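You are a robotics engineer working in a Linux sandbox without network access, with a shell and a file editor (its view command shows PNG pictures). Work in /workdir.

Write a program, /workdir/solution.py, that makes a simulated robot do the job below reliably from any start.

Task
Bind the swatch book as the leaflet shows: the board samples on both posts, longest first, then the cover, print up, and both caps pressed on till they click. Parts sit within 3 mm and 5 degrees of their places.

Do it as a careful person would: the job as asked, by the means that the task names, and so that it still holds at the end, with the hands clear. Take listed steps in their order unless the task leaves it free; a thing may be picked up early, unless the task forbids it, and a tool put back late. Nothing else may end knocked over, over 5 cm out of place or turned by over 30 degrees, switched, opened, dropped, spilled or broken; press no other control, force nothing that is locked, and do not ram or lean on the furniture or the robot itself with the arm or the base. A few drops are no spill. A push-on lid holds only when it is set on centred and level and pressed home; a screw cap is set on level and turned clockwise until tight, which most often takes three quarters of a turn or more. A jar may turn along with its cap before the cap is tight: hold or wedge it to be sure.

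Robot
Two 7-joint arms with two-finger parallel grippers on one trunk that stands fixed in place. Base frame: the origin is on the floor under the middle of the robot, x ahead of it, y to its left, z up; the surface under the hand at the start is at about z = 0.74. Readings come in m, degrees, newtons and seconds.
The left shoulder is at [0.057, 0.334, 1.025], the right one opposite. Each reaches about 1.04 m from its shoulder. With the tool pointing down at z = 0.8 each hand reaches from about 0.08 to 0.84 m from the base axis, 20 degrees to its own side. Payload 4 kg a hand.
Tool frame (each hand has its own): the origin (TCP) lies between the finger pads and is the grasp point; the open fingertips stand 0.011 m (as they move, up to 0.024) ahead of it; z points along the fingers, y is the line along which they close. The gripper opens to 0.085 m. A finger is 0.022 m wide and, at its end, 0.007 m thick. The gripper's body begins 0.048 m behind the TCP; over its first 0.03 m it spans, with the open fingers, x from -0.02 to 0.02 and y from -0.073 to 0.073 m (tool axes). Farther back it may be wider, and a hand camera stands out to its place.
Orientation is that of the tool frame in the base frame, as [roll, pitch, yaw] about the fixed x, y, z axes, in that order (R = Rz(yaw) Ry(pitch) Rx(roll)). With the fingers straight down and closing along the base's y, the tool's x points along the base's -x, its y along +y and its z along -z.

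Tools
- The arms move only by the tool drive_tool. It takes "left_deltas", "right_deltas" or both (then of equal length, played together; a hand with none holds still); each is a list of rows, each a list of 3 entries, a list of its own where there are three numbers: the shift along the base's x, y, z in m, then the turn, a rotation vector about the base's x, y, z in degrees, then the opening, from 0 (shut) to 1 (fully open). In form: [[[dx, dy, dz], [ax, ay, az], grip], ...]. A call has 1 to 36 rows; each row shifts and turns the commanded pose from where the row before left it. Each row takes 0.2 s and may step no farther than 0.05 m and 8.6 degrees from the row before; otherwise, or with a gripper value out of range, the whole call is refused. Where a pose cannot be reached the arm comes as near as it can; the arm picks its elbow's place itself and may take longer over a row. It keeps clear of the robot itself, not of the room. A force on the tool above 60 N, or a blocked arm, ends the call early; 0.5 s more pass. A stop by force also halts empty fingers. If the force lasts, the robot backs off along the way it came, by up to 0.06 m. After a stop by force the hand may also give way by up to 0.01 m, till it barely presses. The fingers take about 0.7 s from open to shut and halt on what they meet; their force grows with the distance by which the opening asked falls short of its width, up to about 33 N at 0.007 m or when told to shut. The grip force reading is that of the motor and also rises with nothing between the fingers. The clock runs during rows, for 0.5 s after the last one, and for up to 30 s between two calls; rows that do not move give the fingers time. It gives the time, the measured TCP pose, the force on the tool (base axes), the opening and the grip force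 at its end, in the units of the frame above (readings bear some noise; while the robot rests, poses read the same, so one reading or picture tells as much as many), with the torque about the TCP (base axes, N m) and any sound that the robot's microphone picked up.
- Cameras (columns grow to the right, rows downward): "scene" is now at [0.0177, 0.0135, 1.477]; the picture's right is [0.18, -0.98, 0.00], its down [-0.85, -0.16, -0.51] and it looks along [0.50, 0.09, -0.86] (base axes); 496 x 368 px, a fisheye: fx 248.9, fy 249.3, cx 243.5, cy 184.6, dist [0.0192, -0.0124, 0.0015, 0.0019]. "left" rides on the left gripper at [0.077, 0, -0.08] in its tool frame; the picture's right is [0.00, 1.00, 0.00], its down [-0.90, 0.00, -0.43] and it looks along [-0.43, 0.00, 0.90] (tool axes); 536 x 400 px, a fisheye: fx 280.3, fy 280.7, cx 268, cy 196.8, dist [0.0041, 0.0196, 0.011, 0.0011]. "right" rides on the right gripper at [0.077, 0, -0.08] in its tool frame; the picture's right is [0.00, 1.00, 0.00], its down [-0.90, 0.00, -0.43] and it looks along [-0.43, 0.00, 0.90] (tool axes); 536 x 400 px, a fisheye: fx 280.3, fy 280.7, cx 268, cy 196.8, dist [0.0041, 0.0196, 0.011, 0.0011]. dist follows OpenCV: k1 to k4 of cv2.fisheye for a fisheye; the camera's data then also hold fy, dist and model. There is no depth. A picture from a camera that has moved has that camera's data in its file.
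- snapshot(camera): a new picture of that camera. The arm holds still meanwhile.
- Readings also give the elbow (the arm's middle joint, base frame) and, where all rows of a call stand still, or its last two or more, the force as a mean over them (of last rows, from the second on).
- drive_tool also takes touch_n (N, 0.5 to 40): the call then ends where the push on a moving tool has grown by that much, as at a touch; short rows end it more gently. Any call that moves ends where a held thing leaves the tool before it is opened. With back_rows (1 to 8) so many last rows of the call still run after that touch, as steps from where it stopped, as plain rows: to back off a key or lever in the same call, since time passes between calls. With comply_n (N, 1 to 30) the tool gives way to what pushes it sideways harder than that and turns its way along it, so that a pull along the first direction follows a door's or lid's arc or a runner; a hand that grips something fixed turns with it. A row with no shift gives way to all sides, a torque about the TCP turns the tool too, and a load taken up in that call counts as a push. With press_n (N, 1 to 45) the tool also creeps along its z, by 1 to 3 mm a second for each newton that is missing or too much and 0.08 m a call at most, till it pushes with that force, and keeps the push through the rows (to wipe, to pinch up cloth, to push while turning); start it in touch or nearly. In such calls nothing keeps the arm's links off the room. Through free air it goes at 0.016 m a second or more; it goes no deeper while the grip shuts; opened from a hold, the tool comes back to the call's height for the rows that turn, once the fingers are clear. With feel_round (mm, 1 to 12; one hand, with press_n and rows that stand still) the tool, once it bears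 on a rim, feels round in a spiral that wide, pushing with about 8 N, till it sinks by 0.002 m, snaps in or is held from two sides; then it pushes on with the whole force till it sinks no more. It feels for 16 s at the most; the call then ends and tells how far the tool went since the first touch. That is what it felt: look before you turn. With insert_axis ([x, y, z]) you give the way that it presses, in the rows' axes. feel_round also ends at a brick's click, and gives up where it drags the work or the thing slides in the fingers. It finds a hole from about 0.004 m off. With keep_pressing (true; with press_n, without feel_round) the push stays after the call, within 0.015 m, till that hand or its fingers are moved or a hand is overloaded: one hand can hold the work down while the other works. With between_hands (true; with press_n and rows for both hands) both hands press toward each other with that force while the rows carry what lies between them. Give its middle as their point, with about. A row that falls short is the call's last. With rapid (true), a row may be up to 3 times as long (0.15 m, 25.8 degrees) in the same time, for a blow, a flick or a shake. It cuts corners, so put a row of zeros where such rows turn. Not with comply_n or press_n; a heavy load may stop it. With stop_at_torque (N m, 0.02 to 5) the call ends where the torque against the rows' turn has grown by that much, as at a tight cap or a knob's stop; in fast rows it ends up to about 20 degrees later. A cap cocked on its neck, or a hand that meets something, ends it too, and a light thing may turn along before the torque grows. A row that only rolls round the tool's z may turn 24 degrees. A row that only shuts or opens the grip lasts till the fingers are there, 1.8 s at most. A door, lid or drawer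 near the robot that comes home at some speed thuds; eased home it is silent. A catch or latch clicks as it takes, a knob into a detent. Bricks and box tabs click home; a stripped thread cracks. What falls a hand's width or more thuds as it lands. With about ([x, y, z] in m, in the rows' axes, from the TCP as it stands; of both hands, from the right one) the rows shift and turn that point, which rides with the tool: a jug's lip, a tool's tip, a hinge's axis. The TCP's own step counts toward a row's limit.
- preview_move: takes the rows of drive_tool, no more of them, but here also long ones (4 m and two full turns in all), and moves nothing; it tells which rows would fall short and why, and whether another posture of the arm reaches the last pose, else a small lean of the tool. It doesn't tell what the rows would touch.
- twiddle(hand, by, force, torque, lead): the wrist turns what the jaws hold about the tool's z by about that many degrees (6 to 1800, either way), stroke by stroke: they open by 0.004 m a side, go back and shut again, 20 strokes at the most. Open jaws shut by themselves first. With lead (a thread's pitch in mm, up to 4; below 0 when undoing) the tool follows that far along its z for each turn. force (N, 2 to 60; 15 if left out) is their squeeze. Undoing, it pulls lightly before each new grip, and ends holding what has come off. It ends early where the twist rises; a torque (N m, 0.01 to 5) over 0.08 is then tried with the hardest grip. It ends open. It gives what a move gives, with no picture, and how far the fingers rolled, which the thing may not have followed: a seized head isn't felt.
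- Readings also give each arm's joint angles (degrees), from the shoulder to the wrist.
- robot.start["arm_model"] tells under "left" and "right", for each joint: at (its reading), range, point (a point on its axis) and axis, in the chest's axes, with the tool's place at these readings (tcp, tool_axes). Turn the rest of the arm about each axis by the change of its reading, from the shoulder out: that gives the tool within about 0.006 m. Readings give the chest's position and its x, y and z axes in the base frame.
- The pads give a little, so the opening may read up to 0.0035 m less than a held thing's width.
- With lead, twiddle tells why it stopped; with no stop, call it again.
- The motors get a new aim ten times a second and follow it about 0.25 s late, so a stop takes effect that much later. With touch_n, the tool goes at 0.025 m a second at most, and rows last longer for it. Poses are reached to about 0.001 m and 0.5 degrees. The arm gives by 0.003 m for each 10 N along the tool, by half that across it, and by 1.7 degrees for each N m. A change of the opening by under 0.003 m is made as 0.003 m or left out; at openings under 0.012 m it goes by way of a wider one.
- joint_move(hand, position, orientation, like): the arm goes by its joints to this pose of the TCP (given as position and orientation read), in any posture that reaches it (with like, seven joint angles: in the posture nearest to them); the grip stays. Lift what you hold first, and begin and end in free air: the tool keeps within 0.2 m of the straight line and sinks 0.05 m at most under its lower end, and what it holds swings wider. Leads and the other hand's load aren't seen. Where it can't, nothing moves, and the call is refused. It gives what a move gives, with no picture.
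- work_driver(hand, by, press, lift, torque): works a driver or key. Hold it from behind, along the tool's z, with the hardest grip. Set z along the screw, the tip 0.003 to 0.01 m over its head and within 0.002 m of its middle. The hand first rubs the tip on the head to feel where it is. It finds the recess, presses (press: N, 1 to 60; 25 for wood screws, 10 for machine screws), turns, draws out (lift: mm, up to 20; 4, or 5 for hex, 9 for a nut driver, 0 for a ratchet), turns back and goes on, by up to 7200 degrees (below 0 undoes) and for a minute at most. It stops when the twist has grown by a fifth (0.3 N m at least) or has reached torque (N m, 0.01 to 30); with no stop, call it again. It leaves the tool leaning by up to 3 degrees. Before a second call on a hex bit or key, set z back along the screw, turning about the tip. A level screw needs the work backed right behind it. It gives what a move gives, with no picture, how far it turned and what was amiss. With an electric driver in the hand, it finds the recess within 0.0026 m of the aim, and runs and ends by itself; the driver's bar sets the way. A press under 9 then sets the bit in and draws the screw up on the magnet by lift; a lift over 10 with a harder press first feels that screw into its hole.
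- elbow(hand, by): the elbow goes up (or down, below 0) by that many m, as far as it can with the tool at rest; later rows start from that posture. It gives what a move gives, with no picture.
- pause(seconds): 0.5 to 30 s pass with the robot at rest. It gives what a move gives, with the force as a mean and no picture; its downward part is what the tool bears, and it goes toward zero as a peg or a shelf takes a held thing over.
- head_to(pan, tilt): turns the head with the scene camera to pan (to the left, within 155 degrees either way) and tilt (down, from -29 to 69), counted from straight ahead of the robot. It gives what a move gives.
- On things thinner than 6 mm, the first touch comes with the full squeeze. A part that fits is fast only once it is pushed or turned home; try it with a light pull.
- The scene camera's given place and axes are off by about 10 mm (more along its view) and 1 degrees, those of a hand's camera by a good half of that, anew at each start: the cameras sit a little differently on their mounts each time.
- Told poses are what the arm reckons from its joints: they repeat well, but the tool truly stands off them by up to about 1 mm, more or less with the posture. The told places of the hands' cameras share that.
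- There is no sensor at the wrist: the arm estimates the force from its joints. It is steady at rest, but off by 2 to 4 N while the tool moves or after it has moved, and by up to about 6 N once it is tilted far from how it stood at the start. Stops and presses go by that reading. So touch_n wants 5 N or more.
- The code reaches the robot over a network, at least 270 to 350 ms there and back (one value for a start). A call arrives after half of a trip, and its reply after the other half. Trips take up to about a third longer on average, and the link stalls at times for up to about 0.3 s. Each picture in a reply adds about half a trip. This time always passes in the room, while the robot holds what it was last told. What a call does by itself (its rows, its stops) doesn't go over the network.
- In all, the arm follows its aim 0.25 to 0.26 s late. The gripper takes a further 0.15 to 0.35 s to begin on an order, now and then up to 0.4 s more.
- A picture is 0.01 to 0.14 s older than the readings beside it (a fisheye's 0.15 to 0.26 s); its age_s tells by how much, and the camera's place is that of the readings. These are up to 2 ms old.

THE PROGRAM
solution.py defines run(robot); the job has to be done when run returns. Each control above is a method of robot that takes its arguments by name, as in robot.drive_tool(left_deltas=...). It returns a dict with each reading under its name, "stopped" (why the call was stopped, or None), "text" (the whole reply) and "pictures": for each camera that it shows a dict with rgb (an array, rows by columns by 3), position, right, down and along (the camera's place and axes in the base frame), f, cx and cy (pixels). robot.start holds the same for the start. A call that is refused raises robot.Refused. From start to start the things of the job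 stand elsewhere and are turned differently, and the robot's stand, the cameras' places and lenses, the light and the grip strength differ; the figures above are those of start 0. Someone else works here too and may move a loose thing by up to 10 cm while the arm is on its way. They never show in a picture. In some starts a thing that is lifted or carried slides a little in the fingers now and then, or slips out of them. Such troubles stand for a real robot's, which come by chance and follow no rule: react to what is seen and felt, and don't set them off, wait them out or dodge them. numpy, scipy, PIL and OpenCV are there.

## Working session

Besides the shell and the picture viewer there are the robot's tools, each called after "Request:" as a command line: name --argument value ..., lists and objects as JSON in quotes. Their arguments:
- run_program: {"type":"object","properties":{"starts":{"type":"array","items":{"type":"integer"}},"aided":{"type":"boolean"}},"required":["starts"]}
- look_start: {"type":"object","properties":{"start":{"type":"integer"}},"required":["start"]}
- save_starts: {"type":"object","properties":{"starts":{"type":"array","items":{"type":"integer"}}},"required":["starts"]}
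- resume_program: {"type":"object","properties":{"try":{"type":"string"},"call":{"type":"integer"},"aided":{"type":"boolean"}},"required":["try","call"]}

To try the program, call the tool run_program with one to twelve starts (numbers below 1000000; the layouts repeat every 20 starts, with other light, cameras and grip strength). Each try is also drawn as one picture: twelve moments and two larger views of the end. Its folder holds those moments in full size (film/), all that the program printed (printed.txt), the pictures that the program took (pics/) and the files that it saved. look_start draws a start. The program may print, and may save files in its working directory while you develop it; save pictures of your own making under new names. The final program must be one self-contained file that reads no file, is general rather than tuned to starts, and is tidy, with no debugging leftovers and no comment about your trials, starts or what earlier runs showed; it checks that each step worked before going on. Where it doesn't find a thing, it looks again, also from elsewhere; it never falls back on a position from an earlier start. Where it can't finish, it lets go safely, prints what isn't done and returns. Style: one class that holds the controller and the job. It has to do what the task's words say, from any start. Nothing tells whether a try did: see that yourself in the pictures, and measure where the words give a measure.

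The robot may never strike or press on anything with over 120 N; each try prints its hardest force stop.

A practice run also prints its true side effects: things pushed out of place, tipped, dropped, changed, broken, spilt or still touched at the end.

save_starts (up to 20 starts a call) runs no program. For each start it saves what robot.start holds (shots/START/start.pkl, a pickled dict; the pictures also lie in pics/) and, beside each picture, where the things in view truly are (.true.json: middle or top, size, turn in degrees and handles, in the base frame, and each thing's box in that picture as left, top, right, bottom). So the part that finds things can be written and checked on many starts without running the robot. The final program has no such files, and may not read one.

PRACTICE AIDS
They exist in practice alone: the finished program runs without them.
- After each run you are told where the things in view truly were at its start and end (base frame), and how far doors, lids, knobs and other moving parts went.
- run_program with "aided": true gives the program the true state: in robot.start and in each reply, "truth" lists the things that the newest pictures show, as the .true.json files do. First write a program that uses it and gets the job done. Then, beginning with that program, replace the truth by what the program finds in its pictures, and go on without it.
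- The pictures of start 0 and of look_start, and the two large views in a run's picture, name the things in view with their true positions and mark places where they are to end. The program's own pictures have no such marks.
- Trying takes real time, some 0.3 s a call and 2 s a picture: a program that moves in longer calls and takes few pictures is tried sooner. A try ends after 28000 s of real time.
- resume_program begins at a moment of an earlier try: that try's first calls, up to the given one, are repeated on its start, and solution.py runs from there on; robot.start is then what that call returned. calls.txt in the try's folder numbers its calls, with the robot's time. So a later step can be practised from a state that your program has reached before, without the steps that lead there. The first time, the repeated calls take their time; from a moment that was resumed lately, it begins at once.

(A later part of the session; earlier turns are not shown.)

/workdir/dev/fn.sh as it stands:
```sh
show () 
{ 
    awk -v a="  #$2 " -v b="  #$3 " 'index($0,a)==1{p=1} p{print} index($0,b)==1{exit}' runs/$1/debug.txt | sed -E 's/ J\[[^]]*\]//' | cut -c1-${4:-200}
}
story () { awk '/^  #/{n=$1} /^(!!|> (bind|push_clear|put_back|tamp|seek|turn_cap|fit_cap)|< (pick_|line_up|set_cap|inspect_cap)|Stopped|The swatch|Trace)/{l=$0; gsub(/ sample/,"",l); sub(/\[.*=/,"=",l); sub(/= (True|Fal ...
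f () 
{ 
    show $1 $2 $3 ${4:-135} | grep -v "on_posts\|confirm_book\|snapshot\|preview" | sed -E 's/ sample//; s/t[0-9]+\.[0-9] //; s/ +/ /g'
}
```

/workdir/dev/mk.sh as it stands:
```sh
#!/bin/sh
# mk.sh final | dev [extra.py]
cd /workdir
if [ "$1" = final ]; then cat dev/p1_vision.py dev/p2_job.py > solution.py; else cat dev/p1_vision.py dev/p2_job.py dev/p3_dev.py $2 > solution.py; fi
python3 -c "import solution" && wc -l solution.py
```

Request:
run_program --starts '[3,7,10,11,14,25]' --aided true

```text
start 3: the program ran to its end; ended at 917 s after 519 calls; force stops 0; side effects: none; picture: runs/023_start3/film.png
truly, at the start (base frame, m): honeycomb board sample middle [0.397, 0.25, 0.761], turned -88.0 degrees; double wall board sample middle [0.597, 0.25, 0.759], turned -92.0 degrees; foam board sample middle [0.397, -0.25, 0.758], turned -89.0 degrees; red flute board sample middle [0.597, -0.25, 0.758], turned -91.0 degrees; grey chip board sample middle [0.497, 0.25, 0.758], turned -87.0 degrees; gold foil board sample middle [0.497, -0.25, 0.758], turned -93.0 degrees; swatch book cover middle [0.387, 0.03, 0.758], turned -90.0 degrees; post cap middle [0.481, -0.046, 0.755], turned 36.0 degrees; post cap middle [0.65, 0.001, 0.755], turned 21.0 degrees; swatch book back middle [0.547, 0.0, 0.777], turned -90.0 degrees; swatch work board middle [0.497, 0.0, 0.748], turned -90.0 degrees; swatch book leaflet middle [0.815, 0.016, 0.873], turned -93.0 degrees
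truly, at the end (base frame, m): honeycomb board sample middle [0.546, -0.002, 0.761], turned -90.0 degrees; double wall board sample middle [0.548, 0.01, 0.769], turned -90.0 degrees; foam board sample middle [0.548, 0.022, 0.775], turned -89.0 degrees; red flute board sample middle [0.548, 0.034, 0.78], turned -89.0 degrees; grey chip board sample middle [0.547, 0.046, 0.783], turned -90.0 degrees; gold foil board sample middle [0.547, 0.058, 0.787], turned -90.0 degrees; swatch book cover middle [0.547, 0.072, 0.792], turned -91.0 degrees; post cap middle [0.547, 0.045, 0.804], turned 18.0 degrees; post cap middle [0.547, 0.101, 0.804], turned -43.0 degrees; yellow t-shirt middle [0.551, 0.709, 0.77], its own corners (two of the hem, then the upper outer ends) [[0.521, 0.697, 0.751], [0.546, 0.692, 0.741], [0.611, 0.624, 0.741], [0.527, 0.81, 0.742]], the middle of its top edge [0.597, 0.727, 0.742], 22% lying open
The swatch book is bound.

start 7: the program ran to its end; ended at 824 s after 477 calls; force stops 0; side effects: none; picture: runs/023_start7/film.png
truly, at the start (base frame, m): honeycomb board sample middle [0.297, 0.2, 0.761], turned -88.0 degrees; double wall board sample middle [0.497, 0.2, 0.759], turned -92.0 degrees; foam board sample middle [0.297, -0.3, 0.758], turned -89.0 degrees; red flute board sample middle [0.497, -0.3, 0.758], turned -91.0 degrees; grey chip board sample middle [0.397, 0.2, 0.758], turned -87.0 degrees; gold foil board sample middle [0.397, -0.3, 0.758], turned -93.0 degrees; swatch book cover middle [0.287, -0.02, 0.758], turned -90.0 degrees; post cap middle [0.391, -0.041, 0.755], turned -127.0 degrees; post cap middle [0.372, -0.142, 0.755], turned 67.0 degrees; swatch book leaflet middle [0.713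, -0.022, 0.873], turned -92.0 degrees; swatch book back middle [0.447, -0.05, 0.777], turned -90.0 degrees; swatch work board middle [0.397, -0.05, 0.748], turned -90.0 degrees
truly, at the end (base frame, m): honeycomb board sample middle [0.448, -0.05, 0.761], turned -90.0 degrees; double wall board sample middle [0.448, -0.039, 0.769], turned -90.0 degrees; foam board sample middle [0.448, -0.026, 0.775], turned -90.0 degrees; red flute board sample middle [0.449, -0.014, 0.78], turned -90.0 degrees; grey chip board sample middle [0.448, -0.003, 0.783], turned -91.0 degrees; gold foil board sample middle [0.448, 0.009, 0.787], turned -90.0 degrees; swatch book cover middle [0.448, 0.023, 0.792], turned -90.0 degrees; post cap middle [0.448, -0.005, 0.804], turned -45.0 degrees; post cap middle [0.449, 0.051, 0.804], turned 66.0 degrees; yellow t-shirt middle [0.451, 0.659, 0.77], its own corners (two of the hem, then the upper outer ends) [[0.421, 0.647, 0.751], [0.446, 0.642, 0.741], [0.511, 0.574, 0.741], [0.427, 0.76, 0.742]], the middle of its top edge [0.497, 0.677, 0.742], 22% lying open
The swatch book is bound.

start 10: the program ran to its end; ended at 1177 s after 641 calls; force stops 0; side effects: none; picture: runs/023_start10/film.png
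truly, at the start (base frame, m): honeycomb board sample middle [0.397, 0.25, 0.761], turned -88.0 degrees; double wall board sample middle [0.597, 0.25, 0.759], turned -92.0 degrees; foam board sample middle [0.397, -0.25, 0.758], turned -89.0 degrees; red flute board sample middle [0.597, -0.25, 0.758], turned -91.0 degrees; grey chip board sample middle [0.497, 0.25, 0.758], turned -87.0 degrees; gold foil board sample middle [0.497, -0.25, 0.758], turned -93.0 degrees; swatch book cover middle [0.387, 0.03, 0.758], turned -90.0 degrees; post cap middle [0.454, 0.005, 0.755], turned -2.0 degrees; post cap middle [0.327, 0.012, 0.751], turned 55.0 degrees; swatch book back middle [0.547, 0.0, 0.777], turned -90.0 degrees; swatch work board middle [0.497, 0.0, 0.748], turned -90.0 degrees; swatch book leaflet middle [0.791, -0.091, 0.873], turned -86.0 degrees
truly, at the end (base frame, m): honeycomb board sample middle [0.545, -0.002, 0.761], turned -88.0 degrees; double wall board sample middle [0.545, 0.01, 0.769], turned -88.0 degrees; foam board sample middle [0.545, 0.022, 0.775], turned -86.0 degrees; red flute board sample middle [0.542, 0.034, 0.78], turned -89.0 degrees; grey chip board sample middle [0.543, 0.045, 0.783], turned -88.0 degrees; gold foil board sample middle [0.542, 0.058, 0.787], turned -87.0 degrees; swatch book cover middle [0.541, 0.072, 0.792], turned -88.0 degrees; post cap middle [0.541, 0.1, 0.804], turned 100.0 degrees; post cap middle [0.543, 0.044, 0.804], turned 137.0 degrees; yellow t-shirt middle [0.551, 0.709, 0.77], its own corners (two of the hem, then the upper outer ends) [[0.521, 0.697, 0.751], [0.546, 0.692, 0.741], [0.611, 0.624, 0.741], [0.527, 0.81, 0.742]], the middle of its top edge [0.597, 0.727, 0.742], 22% lying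 open
The swatch book is bound.

start 11: the program ran to its end; ended at 1071 s after 614 calls; force stops 0; side effects: none; picture: runs/023_start11/film.png
truly, at the start (base frame, m): honeycomb board sample middle [0.297, 0.35, 0.761], turned -88.0 degrees; double wall board sample middle [0.497, 0.35, 0.759], turned -92.0 degrees; foam board sample middle [0.297, -0.15, 0.758], turned -89.0 degrees; red flute board sample middle [0.497, -0.15, 0.758], turned -91.0 degrees; grey chip board sample middle [0.397, 0.35, 0.758], turned -87.0 degrees; gold foil board sample middle [0.397, -0.15, 0.758], turned -93.0 degrees; swatch book cover middle [0.287, 0.13, 0.758], turned -90.0 degrees; post cap middle [0.334, 0.021, 0.755], turned 89.0 degrees; post cap middle [0.571, -0.096, 0.749], turned 89.0 degrees; swatch book back middle [0.447, 0.1, 0.777], turned -90.0 degrees; swatch work board middle [0.397, 0.1, 0.748], turned -90.0 degrees; swatch book leaflet middle [0.734, 0.051, 0.873], turned -101.0 degrees
truly, at the end (base frame, m): honeycomb board sample middle [0.45, 0.097, 0.761], turned -91.0 degrees; double wall board sample middle [0.449, 0.109, 0.769], turned -91.0 degrees; foam board sample middle [0.45, 0.122, 0.775], turned -91.0 degrees; red flute board sample middle [0.45, 0.135, 0.78], turned -91.0 degrees; grey chip board sample middle [0.45, 0.145, 0.783], turned -90.0 degrees; gold foil board sample middle [0.451, 0.158, 0.787], turned -90.0 degrees; swatch book cover middle [0.451, 0.171, 0.792], turned -91.0 degrees; post cap middle [0.45, 0.144, 0.804], turned 87.0 degrees; post cap middle [0.451, 0.2, 0.804], turned 155.0 degrees; swatch book back middle [0.45, 0.098, 0.777], turned -91.0 degrees; swatch work board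 middle [0.397, 0.1, 0.748], turned -90.0 degrees
The swatch book is bound.

start 14: the program ran to its end; ended at 866 s after 504 calls; force stops 0; side effects: none; picture: runs/023_start14/film.png
truly, at the start (base frame, m): honeycomb board sample middle [0.297, 0.15, 0.761], turned -88.0 degrees; double wall board sample middle [0.497, 0.15, 0.759], turned -92.0 degrees; foam board sample middle [0.297, -0.35, 0.758], turned -89.0 degrees; red flute board sample middle [0.497, -0.35, 0.758], turned -91.0 degrees; grey chip board sample middle [0.397, 0.15, 0.758], turned -87.0 degrees; gold foil board sample middle [0.397, -0.35, 0.758], turned -93.0 degrees; swatch book cover middle [0.287, -0.07, 0.758], turned -90.0 degrees; post cap middle [0.344, -0.08, 0.755], turned 17.0 degrees; post cap middle [0.4, -0.269, 0.755], turned -97.0 degrees; swatch book leaflet middle [0.694, 0.01, 0.873], turned -87.0 degrees; swatch book back middle [0.447, -0.1, 0.777], turned -90.0 degrees; swatch work board middle [0.397, -0.1, 0.748], turned -90.0 degrees
truly, at the end (base frame, m): honeycomb board sample middle [0.449, -0.101, 0.761], turned -91.0 degrees; double wall board sample middle [0.45, -0.089, 0.769], turned -90.0 degrees; foam board sample middle [0.449, -0.076, 0.775], turned -90.0 degrees; red flute board sample middle [0.451, -0.064, 0.78], turned -89.0 degrees; grey chip board sample middle [0.45, -0.052, 0.783], turned -90.0 degrees; gold foil board sample middle [0.45, -0.04, 0.787], turned -90.0 degrees; swatch book cover middle [0.449, -0.027, 0.792], turned -91.0 degrees; post cap middle [0.45, -0.054, 0.804], turned 75.0 degrees; post cap middle [0.45, 0.002, 0.804], turned -16.0 degrees; yellow t-shirt middle [0.451, 0.609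, 0.77], its own corners (two of the hem, then the upper outer ends) [[0.421, 0.597, 0.751], [0.446, 0.592, 0.741], [0.511, 0.524, 0.741], [0.427, 0.71, 0.742]], the middle of its top edge [0.497, 0.627, 0.742], 22% lying open; swatch book back middle [0.449, -0.1, 0.777], turned -91.0 degrees; swatch work board middle [0.397, -0.101, 0.748], turned -90.0 degrees
The swatch book is bound.

start 25: the program ran to its end; ended at 1063 s after 582 calls; force stops 0; side effects: none; picture: runs/023_start25/film.png
truly, at the start (base frame, m): honeycomb board sample middle [0.397, 0.15, 0.761], turned -88.0 degrees; double wall board sample middle [0.597, 0.15, 0.759], turned -92.0 degrees; foam board sample middle [0.397, -0.35, 0.758], turned -89.0 degrees; red flute board sample middle [0.597, -0.35, 0.758], turned -91.0 degrees; grey chip board sample middle [0.497, 0.15, 0.758], turned -87.0 degrees; gold foil board sample middle [0.497, -0.35, 0.758], turned -93.0 degrees; swatch book cover middle [0.387, -0.07, 0.758], turned -90.0 degrees; post cap middle [0.467, -0.033, 0.755], turned 32.0 degrees; post cap middle [0.324, -0.047, 0.747], turned 164.0 degrees; swatch work board middle [0.497, -0.1, 0.748], turned -90.0 degrees; swatch book back middle [0.547, -0.1, 0.777], turned -90.0 degrees; swatch book leaflet middle [0.821, -0.122, 0.873], turned -101.0 degrees
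truly, at the end (base frame, m): honeycomb board sample middle [0.55, -0.1, 0.761], turned -90.0 degrees; double wall board sample middle [0.551, -0.088, 0.769], turned -90.0 degrees; foam board sample middle [0.551, -0.075, 0.775], turned -90.0 degrees; red flute board sample middle [0.551, -0.063, 0.78], turned -90.0 degrees; grey chip board sample middle [0.551, -0.052, 0.783], turned -90.0 degrees; gold foil board sample middle [0.55, -0.04, 0.787], turned -90.0 degrees; swatch book cover middle [0.55, -0.026, 0.792], turned -90.0 degrees; post cap middle [0.55, -0.054, 0.804], turned 46.0 degrees; post cap middle [0.55, 0.002, 0.804], turned -99.0 degrees; yellow t-shirt middle [0.551, 0.609, 0.77], its own corners (two of the hem, then the upper outer ends) [[0.521, 0.597, 0.751], [0.546, 0.592, 0.741], [0.611, 0.524, 0.741], [0.527, 0.71, 0.742]], the middle of its top edge [0.597, 0.627, 0.742], 22% lying open; swatch work board middle [0.497, -0.1, 0.748], turned -90.0 degrees; swatch book back middle [0.551, -0.1, 0.777], turned -90.0 degrees
The swatch book is bound.
```

```bash
cd /workdir; grep -H "out of reach\|arm was blocked\|REFUSED" runs/023_*/debug.txt | sed -E 's/ F\[[^]]*\]//; s/ \(1 is at the shoulder\)//; s/approached as far as the arm can//; s/ +/ /g' | cut -c1-260; . dev/fn.sh; f 022_start20 212 236 170
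```

```text
 #212 l [484.1 106.6 839.8] [179.8 0. 90.4] F[-0.6 0.1 2.5] gap 0.0 
 #213 l [483.3 106.9 807.7] [179.9 0. 90.4] F[ 0.6 -1.1 0.8] gap 0.0 {'touch_n': 6} 
 #214 l [483.5 106.8 808. ] [-179.7 -0.1 89.9] F[ 0.3 -0.2 0.4] gap 0.0 
 #215 l [483.7 106.6 772.6] [179.9 0. 89.9] F[-1.6 -0.4 -0.9] gap 0.0 {'touch_n': 6} 
 #216 l [484.1 67. 772.5] [179.9 0. 90.4] F[-1.1 -0.5 -0.2] gap 0.0 {'touch_n': 6} 
 #217 l [484. 67.8 839.7] [179.9 0. 90.4] F[ 0.7 -0.9 -0.6] gap 0.0 
< push_clear (foam, ()) = None 
< pick_board (foam, view) = False 
 #218 l [484.4 7.1 840.4] [-179.9 0.2 90.3] F[ 0. 0.6 -0.3] gap 61.9 
< find (foam, view) = [483.3, 14.5, 754.2] h-90.1 l7.0 e1.00 r1.00 s1.00 m0.12 
< caps_in (view) = () 
 #221 l [ 482.9 -103.1 840.2] [-179.9 7. 90. ] F[-0.6 1.3 0.2] gap 61.9 
 #222 l [ 483.5 -102.7 821.8] [-179.9 7. 90. ] F[-2. -0.9 0.7] gap 61.9 {'touch_n': 6} 
 #223 l [ 483.3 -103.2 821.8] [179.9 7.1 89.7] F[-0.9 -0.2 0.5] gap 61.9 
 #224 l [ 482.7 -107.6 788.1] [179.9 7.1 89.7] F[-0.7 -0.1 0.1] gap 61.9 {'touch_n': 6} 
 #226 l [ 482.9 -107.4 788.2] [179.9 7.1 89.7] F[-1.1 0.4 0.3] gap 52.0 
 #227 l [ 482.6 -107. 839.4] [179.9 7.1 89.7] F[-1.5 0.5 0.3] gap 52.0 
 #228 l [ 482.8 -107.5 889.6] [180. 0.1 89.8] F[-1.5 -3.2 -0.2] gap 52.0 
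> put_back ()
 #229 l [ 420. -273.1 852.2] [-179.9 0. 91.4] F[ 1.8 -0.6 0.1] gap 52.0 ['left hand out of reach, approached as far as the arm can: row 7 (row 7: the ar
 #230 l [ 420.3 -272.9 775.6] [-179.9 -0.1 91.4] F[ 0.6 -2.2 3.5] gap 52.0 {'touch_n': 6} 
 #231 l [ 420. -272.8 775.3] [-179.9 -0.1 91.3] F[-0.1 -1.9 2.5] gap 62.4 
 #232 l [ 420. -272.5 839.6] [-179.9 -0.1 91.3] F[ 0. -1.4 0.5] gap 61.9 
< put_back () = None 
< pick_board (foam, view) = False 
 #233 l [ 399.8 420.4 1019.8] [179.8 -0.1 90.2] F[ 0.3 1. -0.1] gap 62.4 
 #234 r [ 417.7 -146.7 839.4] [179.8 0. 91.6] F[ 1.9 -1.6 -0.5] gap 61.9 
< find (foam, view) = [417.8, -147.8, 755.9] h-89.0 l15.2 e1.00 r1.00 s1.00 m0.10 
 #236 r [ 418.1 -148.3 839.6] [-179.7 -0.3 91.1] F[ 1.3 -1. -0.8] gap 61.9 
```

```bash
cd /workdir && sh dev/mk.sh final; python3 dev/lint.py; wc -l solution.py; cmp solution.py dev/final_v1.py && echo same; grep -n -i "inject\|truth\|open(" solution.py | head
```

```text
1580 solution.py
1580 solution.py
same
```

Request:
run_program --starts '[47,48,49,50,51,52,53,54,55,56,57,58]'

```text
start 47: the program ran to its end; ended at 510 s after 295 calls; force stops 0; side effects: none; picture: runs/024_start47/film.png
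truly, at the start (base frame, m): honeycomb board sample middle [0.297, 0.2, 0.761], turned -88.0 degrees; double wall board sample middle [0.497, 0.2, 0.759], turned -92.0 degrees; foam board sample middle [0.297, -0.3, 0.758], turned -89.0 degrees; red flute board sample middle [0.497, -0.3, 0.758], turned -91.0 degrees; grey chip board sample middle [0.397, 0.2, 0.758], turned -87.0 degrees; gold foil board sample middle [0.397, -0.3, 0.758], turned -93.0 degrees; swatch book cover middle [0.287, -0.02, 0.758], turned -90.0 degrees; post cap middle [0.391, -0.041, 0.755], turned -127.0 degrees; post cap middle [0.372, -0.142, 0.755], turned 67.0 degrees; swatch book back middle [0.447, -0.05, 0.777], turned -90.0 degrees; swatch work board middle [0.397, -0.05, 0.748], turned -90.0 degrees; swatch book leaflet middle [0.713, -0.023, 0.873], turned -92.0 degrees
truly, at the end (base frame, m): honeycomb board sample middle [0.448, -0.052, 0.761], turned -91.0 degrees; double wall board sample middle [0.45, -0.04, 0.769], turned -90.0 degrees; foam board sample middle [0.449, -0.027, 0.775], turned -90.0 degrees; red flute board sample middle [0.449, -0.015, 0.78], turned -90.0 degrees; grey chip board sample middle [0.45, -0.004, 0.783], turned -90.0 degrees; gold foil board sample middle [0.449, 0.009, 0.787], turned -90.0 degrees; swatch book cover middle [0.45, 0.023, 0.792], turned -91.0 degrees; post cap middle [0.449, -0.005, 0.804], turned -52.0 degrees; post cap middle [0.449, 0.051, 0.804], turned 71.0 degrees; yellow t-shirt middle [0.452, 0.659, 0.77], its own corners (two of the hem, then the upper outer ends) [[0.421, 0.646, 0.751], [0.446, 0.642, 0.741], [0.511, 0.574, 0.741], [0.428, 0.759, 0.742]], the middle of its top edge [0.497, 0.676, 0.742],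 22% lying open
The swatch book is bound.

start 48: the program ran to its end; ended at 511 s after 303 calls; force stops 0; side effects: none; picture: runs/024_start48/film.png
truly, at the start (base frame, m): honeycomb board sample middle [0.347, 0.2, 0.761], turned -88.0 degrees; double wall board sample middle [0.547, 0.2, 0.759], turned -92.0 degrees; foam board sample middle [0.347, -0.3, 0.758], turned -89.0 degrees; red flute board sample middle [0.547, -0.3, 0.758], turned -91.0 degrees; grey chip board sample middle [0.447, 0.2, 0.758], turned -87.0 degrees; gold foil board sample middle [0.447, -0.3, 0.758], turned -93.0 degrees; swatch book cover middle [0.337, -0.02, 0.758], turned -90.0 degrees; post cap middle [0.391, -0.065, 0.755], turned 69.0 degrees; post cap middle [0.289, 0.104, 0.755], turned -92.0 degrees; swatch book back middle [0.497, -0.05, 0.777], turned -90.0 degrees; swatch work board middle [0.447, -0.05, 0.748], turned -90.0 degrees; swatch book leaflet middle [0.768, -0.022, 0.873], turned -98.0 degrees
truly, at the end (base frame, m): honeycomb board sample middle [0.499, -0.052, 0.761], turned -90.0 degrees; double wall board sample middle [0.499, -0.041, 0.769], turned -90.0 degrees; foam board sample middle [0.5, -0.028, 0.775], turned -90.0 degrees; red flute board sample middle [0.499, -0.016, 0.78], turned -90.0 degrees; grey chip board sample middle [0.499, -0.003, 0.783], turned -90.0 degrees; gold foil board sample middle [0.499, 0.009, 0.787], turned -90.0 degrees; swatch book cover middle [0.499, 0.022, 0.792], turned -90.0 degrees; post cap middle [0.499, -0.006, 0.804], turned 69.0 degrees; post cap middle [0.499, 0.05, 0.804], turned -92.0 degrees; yellow t-shirt middle [0.502, 0.659, 0.77], its own corners (two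 of the hem, then the upper outer ends) [[0.471, 0.646, 0.751], [0.496, 0.642, 0.741], [0.561, 0.574, 0.741], [0.478, 0.759, 0.742]], the middle of its top edge [0.547, 0.676, 0.742], 22% lying open
The swatch book is bound.

start 49: the program ran to its end; ended at 558 s after 337 calls; force stops 0; side effects: none; picture: runs/024_start49/film.png
truly, at the start (base frame, m): honeycomb board sample middle [0.397, 0.25, 0.761], turned -88.0 degrees; double wall board sample middle [0.597, 0.25, 0.759], turned -92.0 degrees; foam board sample middle [0.397, -0.25, 0.758], turned -89.0 degrees; red flute board sample middle [0.597, -0.25, 0.758], turned -91.0 degrees; grey chip board sample middle [0.497, 0.25, 0.758], turned -87.0 degrees; gold foil board sample middle [0.497, -0.25, 0.758], turned -93.0 degrees; swatch book cover middle [0.387, 0.03, 0.758], turned -90.0 degrees; post cap middle [0.606, 0.063, 0.755], turned 145.0 degrees; post cap middle [0.634, -0.044, 0.755], turned -132.0 degrees; swatch book back middle [0.547, 0.0, 0.777], turned -90.0 degrees; swatch work board middle [0.497, 0.0, 0.748], turned -90.0 degrees; swatch book leaflet middle [0.817, 0.103, 0.873], turned -94.0 degrees
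truly, at the end (base frame, m): honeycomb board sample middle [0.548, -0.002, 0.761], turned -90.0 degrees; double wall board sample middle [0.548, 0.011, 0.769], turned -90.0 degrees; foam board sample middle [0.547, 0.024, 0.775], turned -90.0 degrees; red flute board sample middle [0.547, 0.034, 0.78], turned -90.0 degrees; grey chip board sample middle [0.547, 0.046, 0.783], turned -90.0 degrees; gold foil board sample middle [0.548, 0.059, 0.787], turned -90.0 degrees; swatch book cover middle [0.548, 0.073, 0.792], turned -90.0 degrees; post cap middle [0.547, 0.045, 0.804], turned 10.0 degrees; yellow t-shirt middle [0.551, 0.709, 0.77], its own corners (two of the hem, then the upper outer ends) [[0.521, 0.697, 0.751], [0.546, 0.692, 0.741], [0.611, 0.624, 0.741], [0.527, 0.81, 0.742]], the middle of its top edge [0.597, 0.727, 0.742], 22% lying open
The swatch book is bound.

start 50: the program ran to its end; ended at 512 s after 306 calls; force stops 0; side effects: none; picture: runs/024_start50/film.png
truly, at the start (base frame, m): honeycomb board sample middle [0.397, 0.25, 0.761], turned -88.0 degrees; double wall board sample middle [0.597, 0.25, 0.759], turned -92.0 degrees; foam board sample middle [0.397, -0.25, 0.758], turned -89.0 degrees; red flute board sample middle [0.597, -0.25, 0.758], turned -91.0 degrees; grey chip board sample middle [0.497, 0.25, 0.758], turned -87.0 degrees; gold foil board sample middle [0.497, -0.25, 0.758], turned -93.0 degrees; swatch book cover middle [0.387, 0.03, 0.758], turned -90.0 degrees; post cap middle [0.454, 0.005, 0.755], turned -2.0 degrees; post cap middle [0.327, 0.012, 0.751], turned 55.0 degrees; swatch book back middle [0.547, 0.0, 0.777], turned -90.0 degrees; swatch work board middle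 [0.497, 0.0, 0.748], turned -90.0 degrees; swatch book leaflet middle [0.791, -0.091, 0.873], turned -86.0 degrees; yellow t-shirt middle [0.551, 0.709, 0.77], its own corners (two of the hem, then the upper outer ends) [[0.521, 0.697, 0.751], [0.546, 0.692, 0.741], [0.611, 0.624, 0.741], [0.527, 0.81, 0.742]], the middle of its top edge [0.597, 0.727, 0.742], 22% lying open
truly, at the end (base frame, m): honeycomb board sample middle [0.549, -0.001, 0.761], turned -90.0 degrees; double wall board sample middle [0.549, 0.011, 0.769], turned -90.0 degrees; foam board sample middle [0.549, 0.024, 0.775], turned -90.0 degrees; red flute board sample middle [0.549, 0.036, 0.78], turned -90.0 degrees; grey chip board sample middle [0.549, 0.048, 0.783], turned -90.0 degrees; gold foil board sample middle [0.548, 0.06, 0.787], turned -90.0 degrees; swatch book cover middle [0.549, 0.074, 0.792], turned -90.0 degrees; post cap middle [0.549, 0.046, 0.804], turned -2.0 degrees; post cap middle [0.549, 0.102, 0.804], turned 134.0 degrees; yellow t-shirt middle [0.551, 0.709, 0.77], its own corners (two of the hem, then the upper outer ends) [[0.521, 0.697, 0.751], [0.546, 0.692, 0.741], [0.611, 0.624, 0.741], [0.527, 0.81, 0.742]], the middle of its top edge [0.597, 0.727, 0.742], 22% lying open
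The swatch book is bound.

start 51: the program ran to its end; ended at 669 s after 369 calls; force stops 0; side effects: none; picture: runs/024_start51/film.png
truly, at the start (base frame, m): honeycomb board sample middle [0.297, 0.35, 0.761], turned -88.0 degrees; double wall board sample middle [0.497, 0.35, 0.759], turned -92.0 degrees; foam board sample middle [0.297, -0.15, 0.758], turned -89.0 degrees; red flute board sample middle [0.497, -0.15, 0.758], turned -91.0 degrees; grey chip board sample middle [0.397, 0.35, 0.758], turned -87.0 degrees; gold foil board sample middle [0.397, -0.15, 0.758], turned -93.0 degrees; swatch book cover middle [0.287, 0.13, 0.758], turned -90.0 degrees; post cap middle [0.334, 0.021, 0.755], turned 89.0 degrees; post cap middle [0.571, -0.096, 0.749], turned 89.0 degrees; swatch book back middle [0.447, 0.1, 0.777], turned -90.0 degrees; swatch work board middle [0.397, 0.1, 0.748], turned -90.0 degrees; swatch book leaflet middle [0.734, 0.05, 0.873], turned -101.0 degrees
truly, at the end (base frame, m): honeycomb board sample middle [0.448, 0.1, 0.761], turned -91.0 degrees; double wall board sample middle [0.448, 0.112, 0.769], turned -90.0 degrees; foam board sample middle [0.449, 0.125, 0.775], turned -90.0 degrees; red flute board sample middle [0.449, 0.136, 0.78], turned -90.0 degrees; grey chip board sample middle [0.449, 0.148, 0.783], turned -90.0 degrees; gold foil board sample middle [0.449, 0.16, 0.787], turned -90.0 degrees; swatch book cover middle [0.449, 0.173, 0.792], turned -90.0 degrees; swatch book back middle [0.448, 0.1, 0.777], turned -90.0 degrees; swatch work board middle [0.397, 0.1, 0.748], turned -90.0 degrees
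The swatch book is bound.

start 52: the program ran to its end; ended at 532 s after 303 calls; force stops 0; side effects: none; picture: runs/024_start52/film.png
truly, at the start (base frame, m): honeycomb board sample middle [0.347, 0.35, 0.761], turned -88.0 degrees; double wall board sample middle [0.547, 0.35, 0.759], turned -92.0 degrees; foam board sample middle [0.347, -0.15, 0.758], turned -89.0 degrees; red flute board sample middle [0.547, -0.15, 0.758], turned -91.0 degrees; grey chip board sample middle [0.447, 0.35, 0.758], turned -87.0 degrees; gold foil board sample middle [0.447, -0.15, 0.758], turned -93.0 degrees; swatch book cover middle [0.337, 0.13, 0.758], turned -90.0 degrees; post cap middle [0.415, 0.153, 0.755], turned -86.0 degrees; post cap middle [0.278, -0.074, 0.747], turned 40.0 degrees; swatch work board middle [0.447, 0.1, 0.748], turned -90.0 degrees; swatch book back middle [0.497, 0.1, 0.777], turned -90.0 degrees; yellow t-shirt middle [0.501, 0.809, 0.77], its own corners (two of the hem, then the upper outer ends) [[0.471, 0.797, 0.751], [0.496, 0.792, 0.741], [0.561, 0.724, 0.741], [0.477, 0.91, 0.742]], the middle of its top edge [0.547, 0.827, 0.742], 22% lying open
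truly, at the end (base frame, m): honeycomb board sample middle [0.498, 0.1, 0.761], turned -90.0 degrees; double wall board sample middle [0.498, 0.112, 0.769], turned -90.0 degrees; foam board sample middle [0.497, 0.123, 0.775], turned -90.0 degrees; red flute board sample middle [0.497, 0.136, 0.78], turned -90.0 degrees; grey chip board sample middle [0.498, 0.148, 0.783], turned -90.0 degrees; gold foil board sample middle [0.497, 0.16, 0.787], turned -90.0 degrees; swatch book cover middle [0.498, 0.174, 0.792], turned -90.0 degrees; post cap middle [0.498, 0.146, 0.804], turned -89.0 degrees; swatch work board middle [0.447, 0.1, 0.748], turned -90.0 degrees; swatch book back middle [0.498, 0.1, 0.777], turned -90.0 degrees
The swatch book is bound.

start 53: the program ran to its end; ended at 447 s after 266 calls; force stops 0; side effects: none; picture: runs/024_start53/film.png
truly, at the start (base frame, m): honeycomb board sample middle [0.347, 0.2, 0.761], turned -88.0 degrees; double wall board sample middle [0.547, 0.2, 0.759], turned -92.0 degrees; foam board sample middle [0.347, -0.3, 0.758], turned -89.0 degrees; red flute board sample middle [0.547, -0.3, 0.758], turned -91.0 degrees; grey chip board sample middle [0.447, 0.2, 0.758], turned -87.0 degrees; gold foil board sample middle [0.447, -0.3, 0.758], turned -93.0 degrees; swatch book cover middle [0.337, -0.02, 0.758], turned -90.0 degrees; post cap middle [0.446, 0.01, 0.755], turned -175.0 degrees; post cap middle [0.444, -0.147, 0.755], turned 105.0 degrees; swatch book back middle [0.497, -0.05, 0.777], turned -90.0 degrees; swatch work board middle [0.447, -0.05, 0.748], turned -90.0 degrees; swatch book leaflet middle [0.765, -0.169, 0.873], turned -85.0 degrees
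truly, at the end (base frame, m): honeycomb board sample middle [0.498, -0.05, 0.761], turned -90.0 degrees; double wall board sample middle [0.499, -0.039, 0.769], turned -90.0 degrees; foam board sample middle [0.498, -0.026, 0.775], turned -90.0 degrees; red flute board sample middle [0.499, -0.013, 0.78], turned -90.0 degrees; grey chip board sample middle [0.499, -0.002, 0.783], turned -90.0 degrees; gold foil board sample middle [0.498, 0.011, 0.787], turned -90.0 degrees; swatch book cover middle [0.498, 0.024, 0.792], turned -90.0 degrees; post cap middle [0.499, -0.004, 0.804], turned -85.0 degrees; post cap middle [0.499, 0.052, 0.804], turned 164.0 degrees; yellow t-shirt middle [0.501, 0.659, 0.77], its own corners (two of the hem, then the upper outer ends) [[0.471, 0.647, 0.751], [0.496, 0.642, 0.741], [0.561, 0.574, 0.741], [0.477, 0.76, 0.742]], the middle of its top edge [0.547, 0.677, 0.742], 22% lying open
The swatch book is bound.

start 54: the program ran to its end; ended at 465 s after 263 calls; force stops 0; side effects: none; picture: runs/024_start54/film.png
truly, at the start (base frame, m): honeycomb board sample middle [0.297, 0.15, 0.761], turned -88.0 degrees; double wall board sample middle [0.497, 0.15, 0.759], turned -92.0 degrees; foam board sample middle [0.297, -0.35, 0.758], turned -89.0 degrees; red flute board sample middle [0.497, -0.35, 0.758], turned -91.0 degrees; grey chip board sample middle [0.397, 0.15, 0.758], turned -87.0 degrees; gold foil board sample middle [0.397, -0.35, 0.758], turned -93.0 degrees; swatch book cover middle [0.287, -0.07, 0.758], turned -90.0 degrees; post cap middle [0.344, -0.08, 0.755], turned 17.0 degrees; post cap middle [0.4, -0.269, 0.755], turned -97.0 degrees; swatch book leaflet middle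 [0.694, 0.01, 0.873], turned -87.0 degrees; swatch book back middle [0.447, -0.1, 0.777], turned -90.0 degrees; swatch work board middle [0.397, -0.1, 0.748], turned -90.0 degrees
truly, at the end (base frame, m): honeycomb board sample middle [0.448, -0.1, 0.761], turned -90.0 degrees; double wall board sample middle [0.448, -0.088, 0.769], turned -90.0 degrees; foam board sample middle [0.448, -0.076, 0.775], turned -90.0 degrees; red flute board sample middle [0.448, -0.064, 0.78], turned -90.0 degrees; grey chip board sample middle [0.448, -0.052, 0.783], turned -90.0 degrees; gold foil board sample middle [0.448, -0.04, 0.787], turned -90.0 degrees; swatch book cover middle [0.448, -0.025, 0.792], turned -90.0 degrees; post cap middle [0.448, -0.054, 0.804], turned 17.0 degrees; post cap middle [0.448, 0.002, 0.804], turned -98.0 degrees; yellow t-shirt middle [0.451, 0.609, 0.77], its own corners (two of the hem, then the upper outer ends) [[0.421, 0.597, 0.751], [0.446, 0.592, 0.741], [0.511, 0.524, 0.741], [0.427, 0.71, 0.742]], the middle of its top edge [0.497, 0.627, 0.742], 22% lying open; swatch book back middle [0.448, -0.1, 0.777], turned -90.0 degrees; swatch work board middle [0.397, -0.1, 0.748], turned -90.0 degrees
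The swatch book is bound.

start 55: the program ran to its end; ended at 502 s after 288 calls; force stops 0; side effects: none; picture: runs/024_start55/film.png
truly, at the start (base frame, m): honeycomb board sample middle [0.397, 0.25, 0.761], turned -88.0 degrees; double wall board sample middle [0.597, 0.25, 0.759], turned -92.0 degrees; foam board sample middle [0.397, -0.25, 0.758], turned -89.0 degrees; red flute board sample middle [0.597, -0.25, 0.758], turned -91.0 degrees; grey chip board sample middle [0.497, 0.25, 0.758], turned -87.0 degrees; gold foil board sample middle [0.497, -0.25, 0.758], turned -93.0 degrees; swatch book cover middle [0.387, 0.03, 0.758], turned -90.0 degrees; post cap middle [0.469, -0.015, 0.755], turned 70.0 degrees; post cap middle [0.391, -0.129, 0.755], turned -146.0 degrees; swatch book back middle [0.547, 0.0, 0.777], turned -90.0 degrees; swatch work board middle [0.497, 0.0, 0.748], turned -90.0 degrees; swatch book leaflet middle [0.823, -0.086, 0.873], turned -100.0 degrees
truly, at the end (base frame, m): honeycomb board sample middle [0.549, 0.001, 0.761], turned -90.0 degrees; double wall board sample middle [0.549, 0.014, 0.769], turned -90.0 degrees; foam board sample middle [0.549, 0.026, 0.775], turned -90.0 degrees; red flute board sample middle [0.549, 0.038, 0.78], turned -90.0 degrees; grey chip board sample middle [0.548, 0.049, 0.783], turned -91.0 degrees; gold foil board sample middle [0.548, 0.062, 0.787], turned -90.0 degrees; swatch book cover middle [0.548, 0.075, 0.792], turned -91.0 degrees; post cap middle [0.548, 0.047, 0.804], turned 68.0 degrees; post cap middle [0.549, 0.103, 0.804], turned -147.0 degrees; yellow t-shirt middle [0.551, 0.709, 0.77], its own corners (two of the hem, then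 the upper outer ends) [[0.521, 0.697, 0.751], [0.546, 0.692, 0.741], [0.611, 0.624, 0.741], [0.527, 0.81, 0.742]], the middle of its top edge [0.597, 0.727, 0.742], 22% lying open
The swatch book is bound.

start 56: the program ran to its end; ended at 514 s after 297 calls; force stops 0; side effects: none; picture: runs/024_start56/film.png
truly, at the start (base frame, m): honeycomb board sample middle [0.297, 0.3, 0.761], turned -88.0 degrees; double wall board sample middle [0.497, 0.3, 0.759], turned -92.0 degrees; foam board sample middle [0.297, -0.2, 0.758], turned -89.0 degrees; red flute board sample middle [0.497, -0.2, 0.758], turned -91.0 degrees; grey chip board sample middle [0.397, 0.3, 0.758], turned -87.0 degrees; gold foil board sample middle [0.397, -0.2, 0.758], turned -93.0 degrees; swatch book cover middle [0.287, 0.08, 0.758], turned -90.0 degrees; post cap middle [0.386, 0.096, 0.755], turned -36.0 degrees; post cap middle [0.228, 0.079, 0.751], turned 179.0 degrees; swatch book back middle [0.447, 0.05, 0.777], turned -90.0 degrees; swatch work board middle [0.397, 0.05, 0.748], turned -90.0 degrees; yellow t-shirt middle [0.452, 0.759, 0.77], its own corners (two of the hem, then the upper outer ends) [[0.421, 0.746, 0.751], [0.446, 0.742, 0.741], [0.511, 0.674, 0.741], [0.428, 0.859, 0.742]], the middle of its top edge [0.497, 0.776, 0.742], 22% lying open
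truly, at the end (base frame, m): honeycomb board sample middle [0.449, 0.047, 0.761], turned -91.0 degrees; double wall board sample middle [0.45, 0.06, 0.769], turned -91.0 degrees; foam board sample middle [0.45, 0.072, 0.775], turned -91.0 degrees; red flute board sample middle [0.45, 0.085, 0.78], turned -91.0 degrees; grey chip board sample middle [0.45, 0.097, 0.783], turned -91.0 degrees; gold foil board sample middle [0.451, 0.109, 0.787], turned -91.0 degrees; swatch book cover middle [0.451, 0.121, 0.792], turned -91.0 degrees; post cap middle [0.45, 0.094, 0.804], turned -29.0 degrees; post cap middle [0.451, 0.15, 0.804], turned -97.0 degrees; yellow t-shirt middle [0.452, 0.759, 0.77], its own corners (two of the hem, then the upper outer ends) [[0.421, 0.746, 0.751], [0.446, 0.742, 0.741], [0.511, 0.674, 0.741], [0.428, 0.859, 0.742]], the middle of its top edge [0.497, 0.776, 0.742], 22% lying open
The swatch book is bound.

start 57: the program ran to its end; ended at 482 s after 288 calls; force stops 0; side effects: none; picture: runs/024_start57/film.png
truly, at the start (base frame, m): honeycomb board sample middle [0.397, 0.25, 0.761], turned -88.0 degrees; double wall board sample middle [0.597, 0.25, 0.759], turned -92.0 degrees; foam board sample middle [0.397, -0.25, 0.758], turned -89.0 degrees; red flute board sample middle [0.597, -0.25, 0.758], turned -91.0 degrees; grey chip board sample middle [0.497, 0.25, 0.758], turned -87.0 degrees; gold foil board sample middle [0.497, -0.25, 0.758], turned -93.0 degrees; swatch book cover middle [0.387, 0.03, 0.758], turned -90.0 degrees; post cap middle [0.444, 0.056, 0.755], turned 6.0 degrees; post cap middle [0.325, -0.293, 0.747], turned 19.0 degrees; swatch book back middle [0.547, 0.0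, 0.777], turned -90.0 degrees; swatch work board middle [0.497, 0.0, 0.748], turned -90.0 degrees; swatch book leaflet middle [0.8, 0.006, 0.873], turned -85.0 degrees
truly, at the end (base frame, m): honeycomb board sample middle [0.548, 0.0, 0.761], turned -90.0 degrees; double wall board sample middle [0.548, 0.012, 0.769], turned -90.0 degrees; foam board sample middle [0.548, 0.024, 0.775], turned -90.0 degrees; red flute board sample middle [0.548, 0.036, 0.78], turned -90.0 degrees; grey chip board sample middle [0.548, 0.048, 0.783], turned -91.0 degrees; gold foil board sample middle [0.548, 0.061, 0.787], turned -90.0 degrees; swatch book cover middle [0.548, 0.075, 0.792], turned -90.0 degrees; post cap middle [0.548, 0.046, 0.804], turned 6.0 degrees; post cap middle [0.548, 0.102, 0.804], turned 109.0 degrees; yellow t-shirt middle [0.552, 0.709, 0.77], its own corners (two of the hem, then the upper outer ends) [[0.521, 0.696, 0.751], [0.546, 0.692, 0.741], [0.611, 0.624, 0.741], [0.528, 0.809, 0.742]], the middle of its top edge [0.597, 0.726, 0.742], 22% lying open
The swatch book is bound.

start 58: the program ran to its end; ended at 586 s after 335 calls; force stops 0; side effects: none; picture: runs/024_start58/film.png
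truly, at the start (base frame, m): honeycomb board sample middle [0.347, 0.25, 0.761], turned -88.0 degrees; double wall board sample middle [0.547, 0.25, 0.759], turned -92.0 degrees; foam board sample middle [0.347, -0.25, 0.758], turned -89.0 degrees; red flute board sample middle [0.547, -0.25, 0.758], turned -91.0 degrees; grey chip board sample middle [0.447, 0.25, 0.758], turned -87.0 degrees; gold foil board sample middle [0.447, -0.25, 0.758], turned -93.0 degrees; swatch book cover middle [0.337, 0.03, 0.758], turned -90.0 degrees; post cap middle [0.39, 0.023, 0.755], turned 135.0 degrees; post cap middle [0.587, -0.091, 0.755], turned -162.0 degrees; swatch book back middle [0.497, 0.0, 0.777], turned -90.0 degrees; swatch work board middle [0.447, 0.0, 0.748], turned -90.0 degrees; swatch book leaflet middle [0.778, -0.074, 0.873], turned -88.0 degrees
truly, at the end (base frame, m): honeycomb board sample middle [0.499, 0.0, 0.761], turned -90.0 degrees; double wall board sample middle [0.498, 0.012, 0.769], turned -91.0 degrees; foam board sample middle [0.499, 0.025, 0.775], turned -91.0 degrees; red flute board sample middle [0.499, 0.037, 0.78], turned -90.0 degrees; grey chip board sample middle [0.5, 0.049, 0.783], turned -90.0 degrees; gold foil board sample middle [0.5, 0.061, 0.787], turned -90.0 degrees; swatch book cover middle [0.499, 0.075, 0.792], turned -90.0 degrees; post cap middle [0.499, 0.047, 0.804], turned 135.0 degrees; yellow t-shirt middle [0.501, 0.709, 0.77], its own corners (two of the hem, then the upper outer ends) [[0.471, 0.697, 0.751], [0.496, 0.692, 0.741], [0.561, 0.624, 0.741], [0.477, 0.81, 0.742]], the middle of its top edge [0.547, 0.727, 0.742], 22% lying open
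The swatch book is bound.
```

```bash
cd /workdir && ls runs/024_start51 runs/024_start51/film && head -c 1800 runs/024_start51/calls.txt; echo; echo ...; tail -n 25 runs/024_start51/calls.txt | cut -c1-260; ls runs/024_start51/pics | tail -8
```

```text
runs/024_start51:
calls.txt
film
film.png
pics
printed.txt
solution.py

runs/024_start51/film:
00_0s.png
01_19s.png
02_59s.png
03_86s.png
04_117s.png
05_164s.png
06_202s.png
07_286s.png
08_357s.png
09_442s.png
10_609s.png
11_669s.png
1 1.5 s drive_tool
2 7.0 s drive_tool
3 13.1 s joint_move
4 18.8 s joint_move
5 19.1 s snapshot
6 26.0 s drive_tool
7 26.3 s snapshot
8 28.4 s drive_tool
9 31.8 s drive_tool
10 36.2 s drive_tool
11 37.6 s drive_tool
12 40.0 s drive_tool
13 40.4 s snapshot
14 44.6 s drive_tool
15 45.0 s snapshot
16 48.6 s drive_tool
17 49.0 s snapshot
18 52.4 s drive_tool
19 52.7 s snapshot
20 58.7 s drive_tool
21 59.1 s snapshot
22 66.6 s drive_tool
23 68.3 s drive_tool
24 68.8 s snapshot
25 70.8 s drive_tool
26 74.1 s drive_tool
27 77.8 s drive_tool
28 79.3 s drive_tool
29 81.8 s drive_tool
30 82.1 s snapshot
31 86.4 s drive_tool
32 86.7 s snapshot
33 90.3 s drive_tool
34 90.7 s snapshot
35 94.1 s drive_tool
36 94.5 s snapshot
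37 100.5 s drive_tool
38 100.8 s snapshot
39 109.3 s drive_tool
40 109.6 s snapshot
41 110.2 s preview_move
42 111.5 s drive_tool
43 113.5 s drive_tool
44 114.8 s drive_tool
45 117.4 s drive_tool
46 117.7 s snapshot
47 123.9 s drive_tool
48 125.5 s drive_tool
49 128.6 s drive_tool
50 128.9 s snapshot
51 131.2 s drive_tool
52 131.5 s snapshot
53 133.0 s drive_tool
54 134.2 s drive_tool
55 135.5 s drive_tool
56 138.3 s drive_tool
57 138.7 s snapshot
58 140.3 s drive_tool
59 141.9 s drive_tool
60 143.2 s drive_tool
61 143.6 s snapshot
62 146.4 s drive_tool
63 146.8 s snapshot
64 147.3 s preview_move
65 148.5 s drive_tool
66 150.6 s drive_tool
67 151.9 s drive_tool
68 154.6 s drive_tool
69 154.9 s snapshot
70 156.5 s drive_tool
71 158.2 s drive_tool
72 161.0 s drive_tool
73 161.3 s snapshot
74 163.6 s drive_tool
75 163.9 s snapshot
76 165.4 s drive_tool
77 166.6 s drive_tool
78 167.8 s drive_tool
79 170.3 s drive_tool
80 170.6 s snapshot
81 172.3 s drive_tool
82 173.7 s drive_tool
83 175.0 s drive_tool
84 175.3 s snapshot
85 178.2 s drive_tool
86 181.2 s drive_tool
8
...
345 631.1 s drive_tool
346 632.7 s drive_tool
347 636.0 s drive_tool
348 636.3 s snapshot
349 638.8 s drive_tool
350 639.2 s snapshot
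351 640.6 s drive_tool
352 641.9 s drive_tool
353 643.1 s drive_tool
354 645.3 s drive_tool
355 647.2 s drive_tool
356 648.6 s drive_tool
357 649.9 s drive_tool
358 651.1 s drive_tool
359 651.5 s snapshot
360 653.1 s drive_tool
361 654.4 s drive_tool
362 656.5 s drive_tool
363 658.5 s drive_tool
364 659.8 s drive_tool
365 661.0 s drive_tool
366 662.6 s drive_tool
367 663.9 s drive_tool
368 664.2 s snapshot
369 668.7 s drive_tool
395_right.json
395_right.png
397_right.json
397_right.png
407_right.json
407_right.png
416_right.json
416_right.png
```

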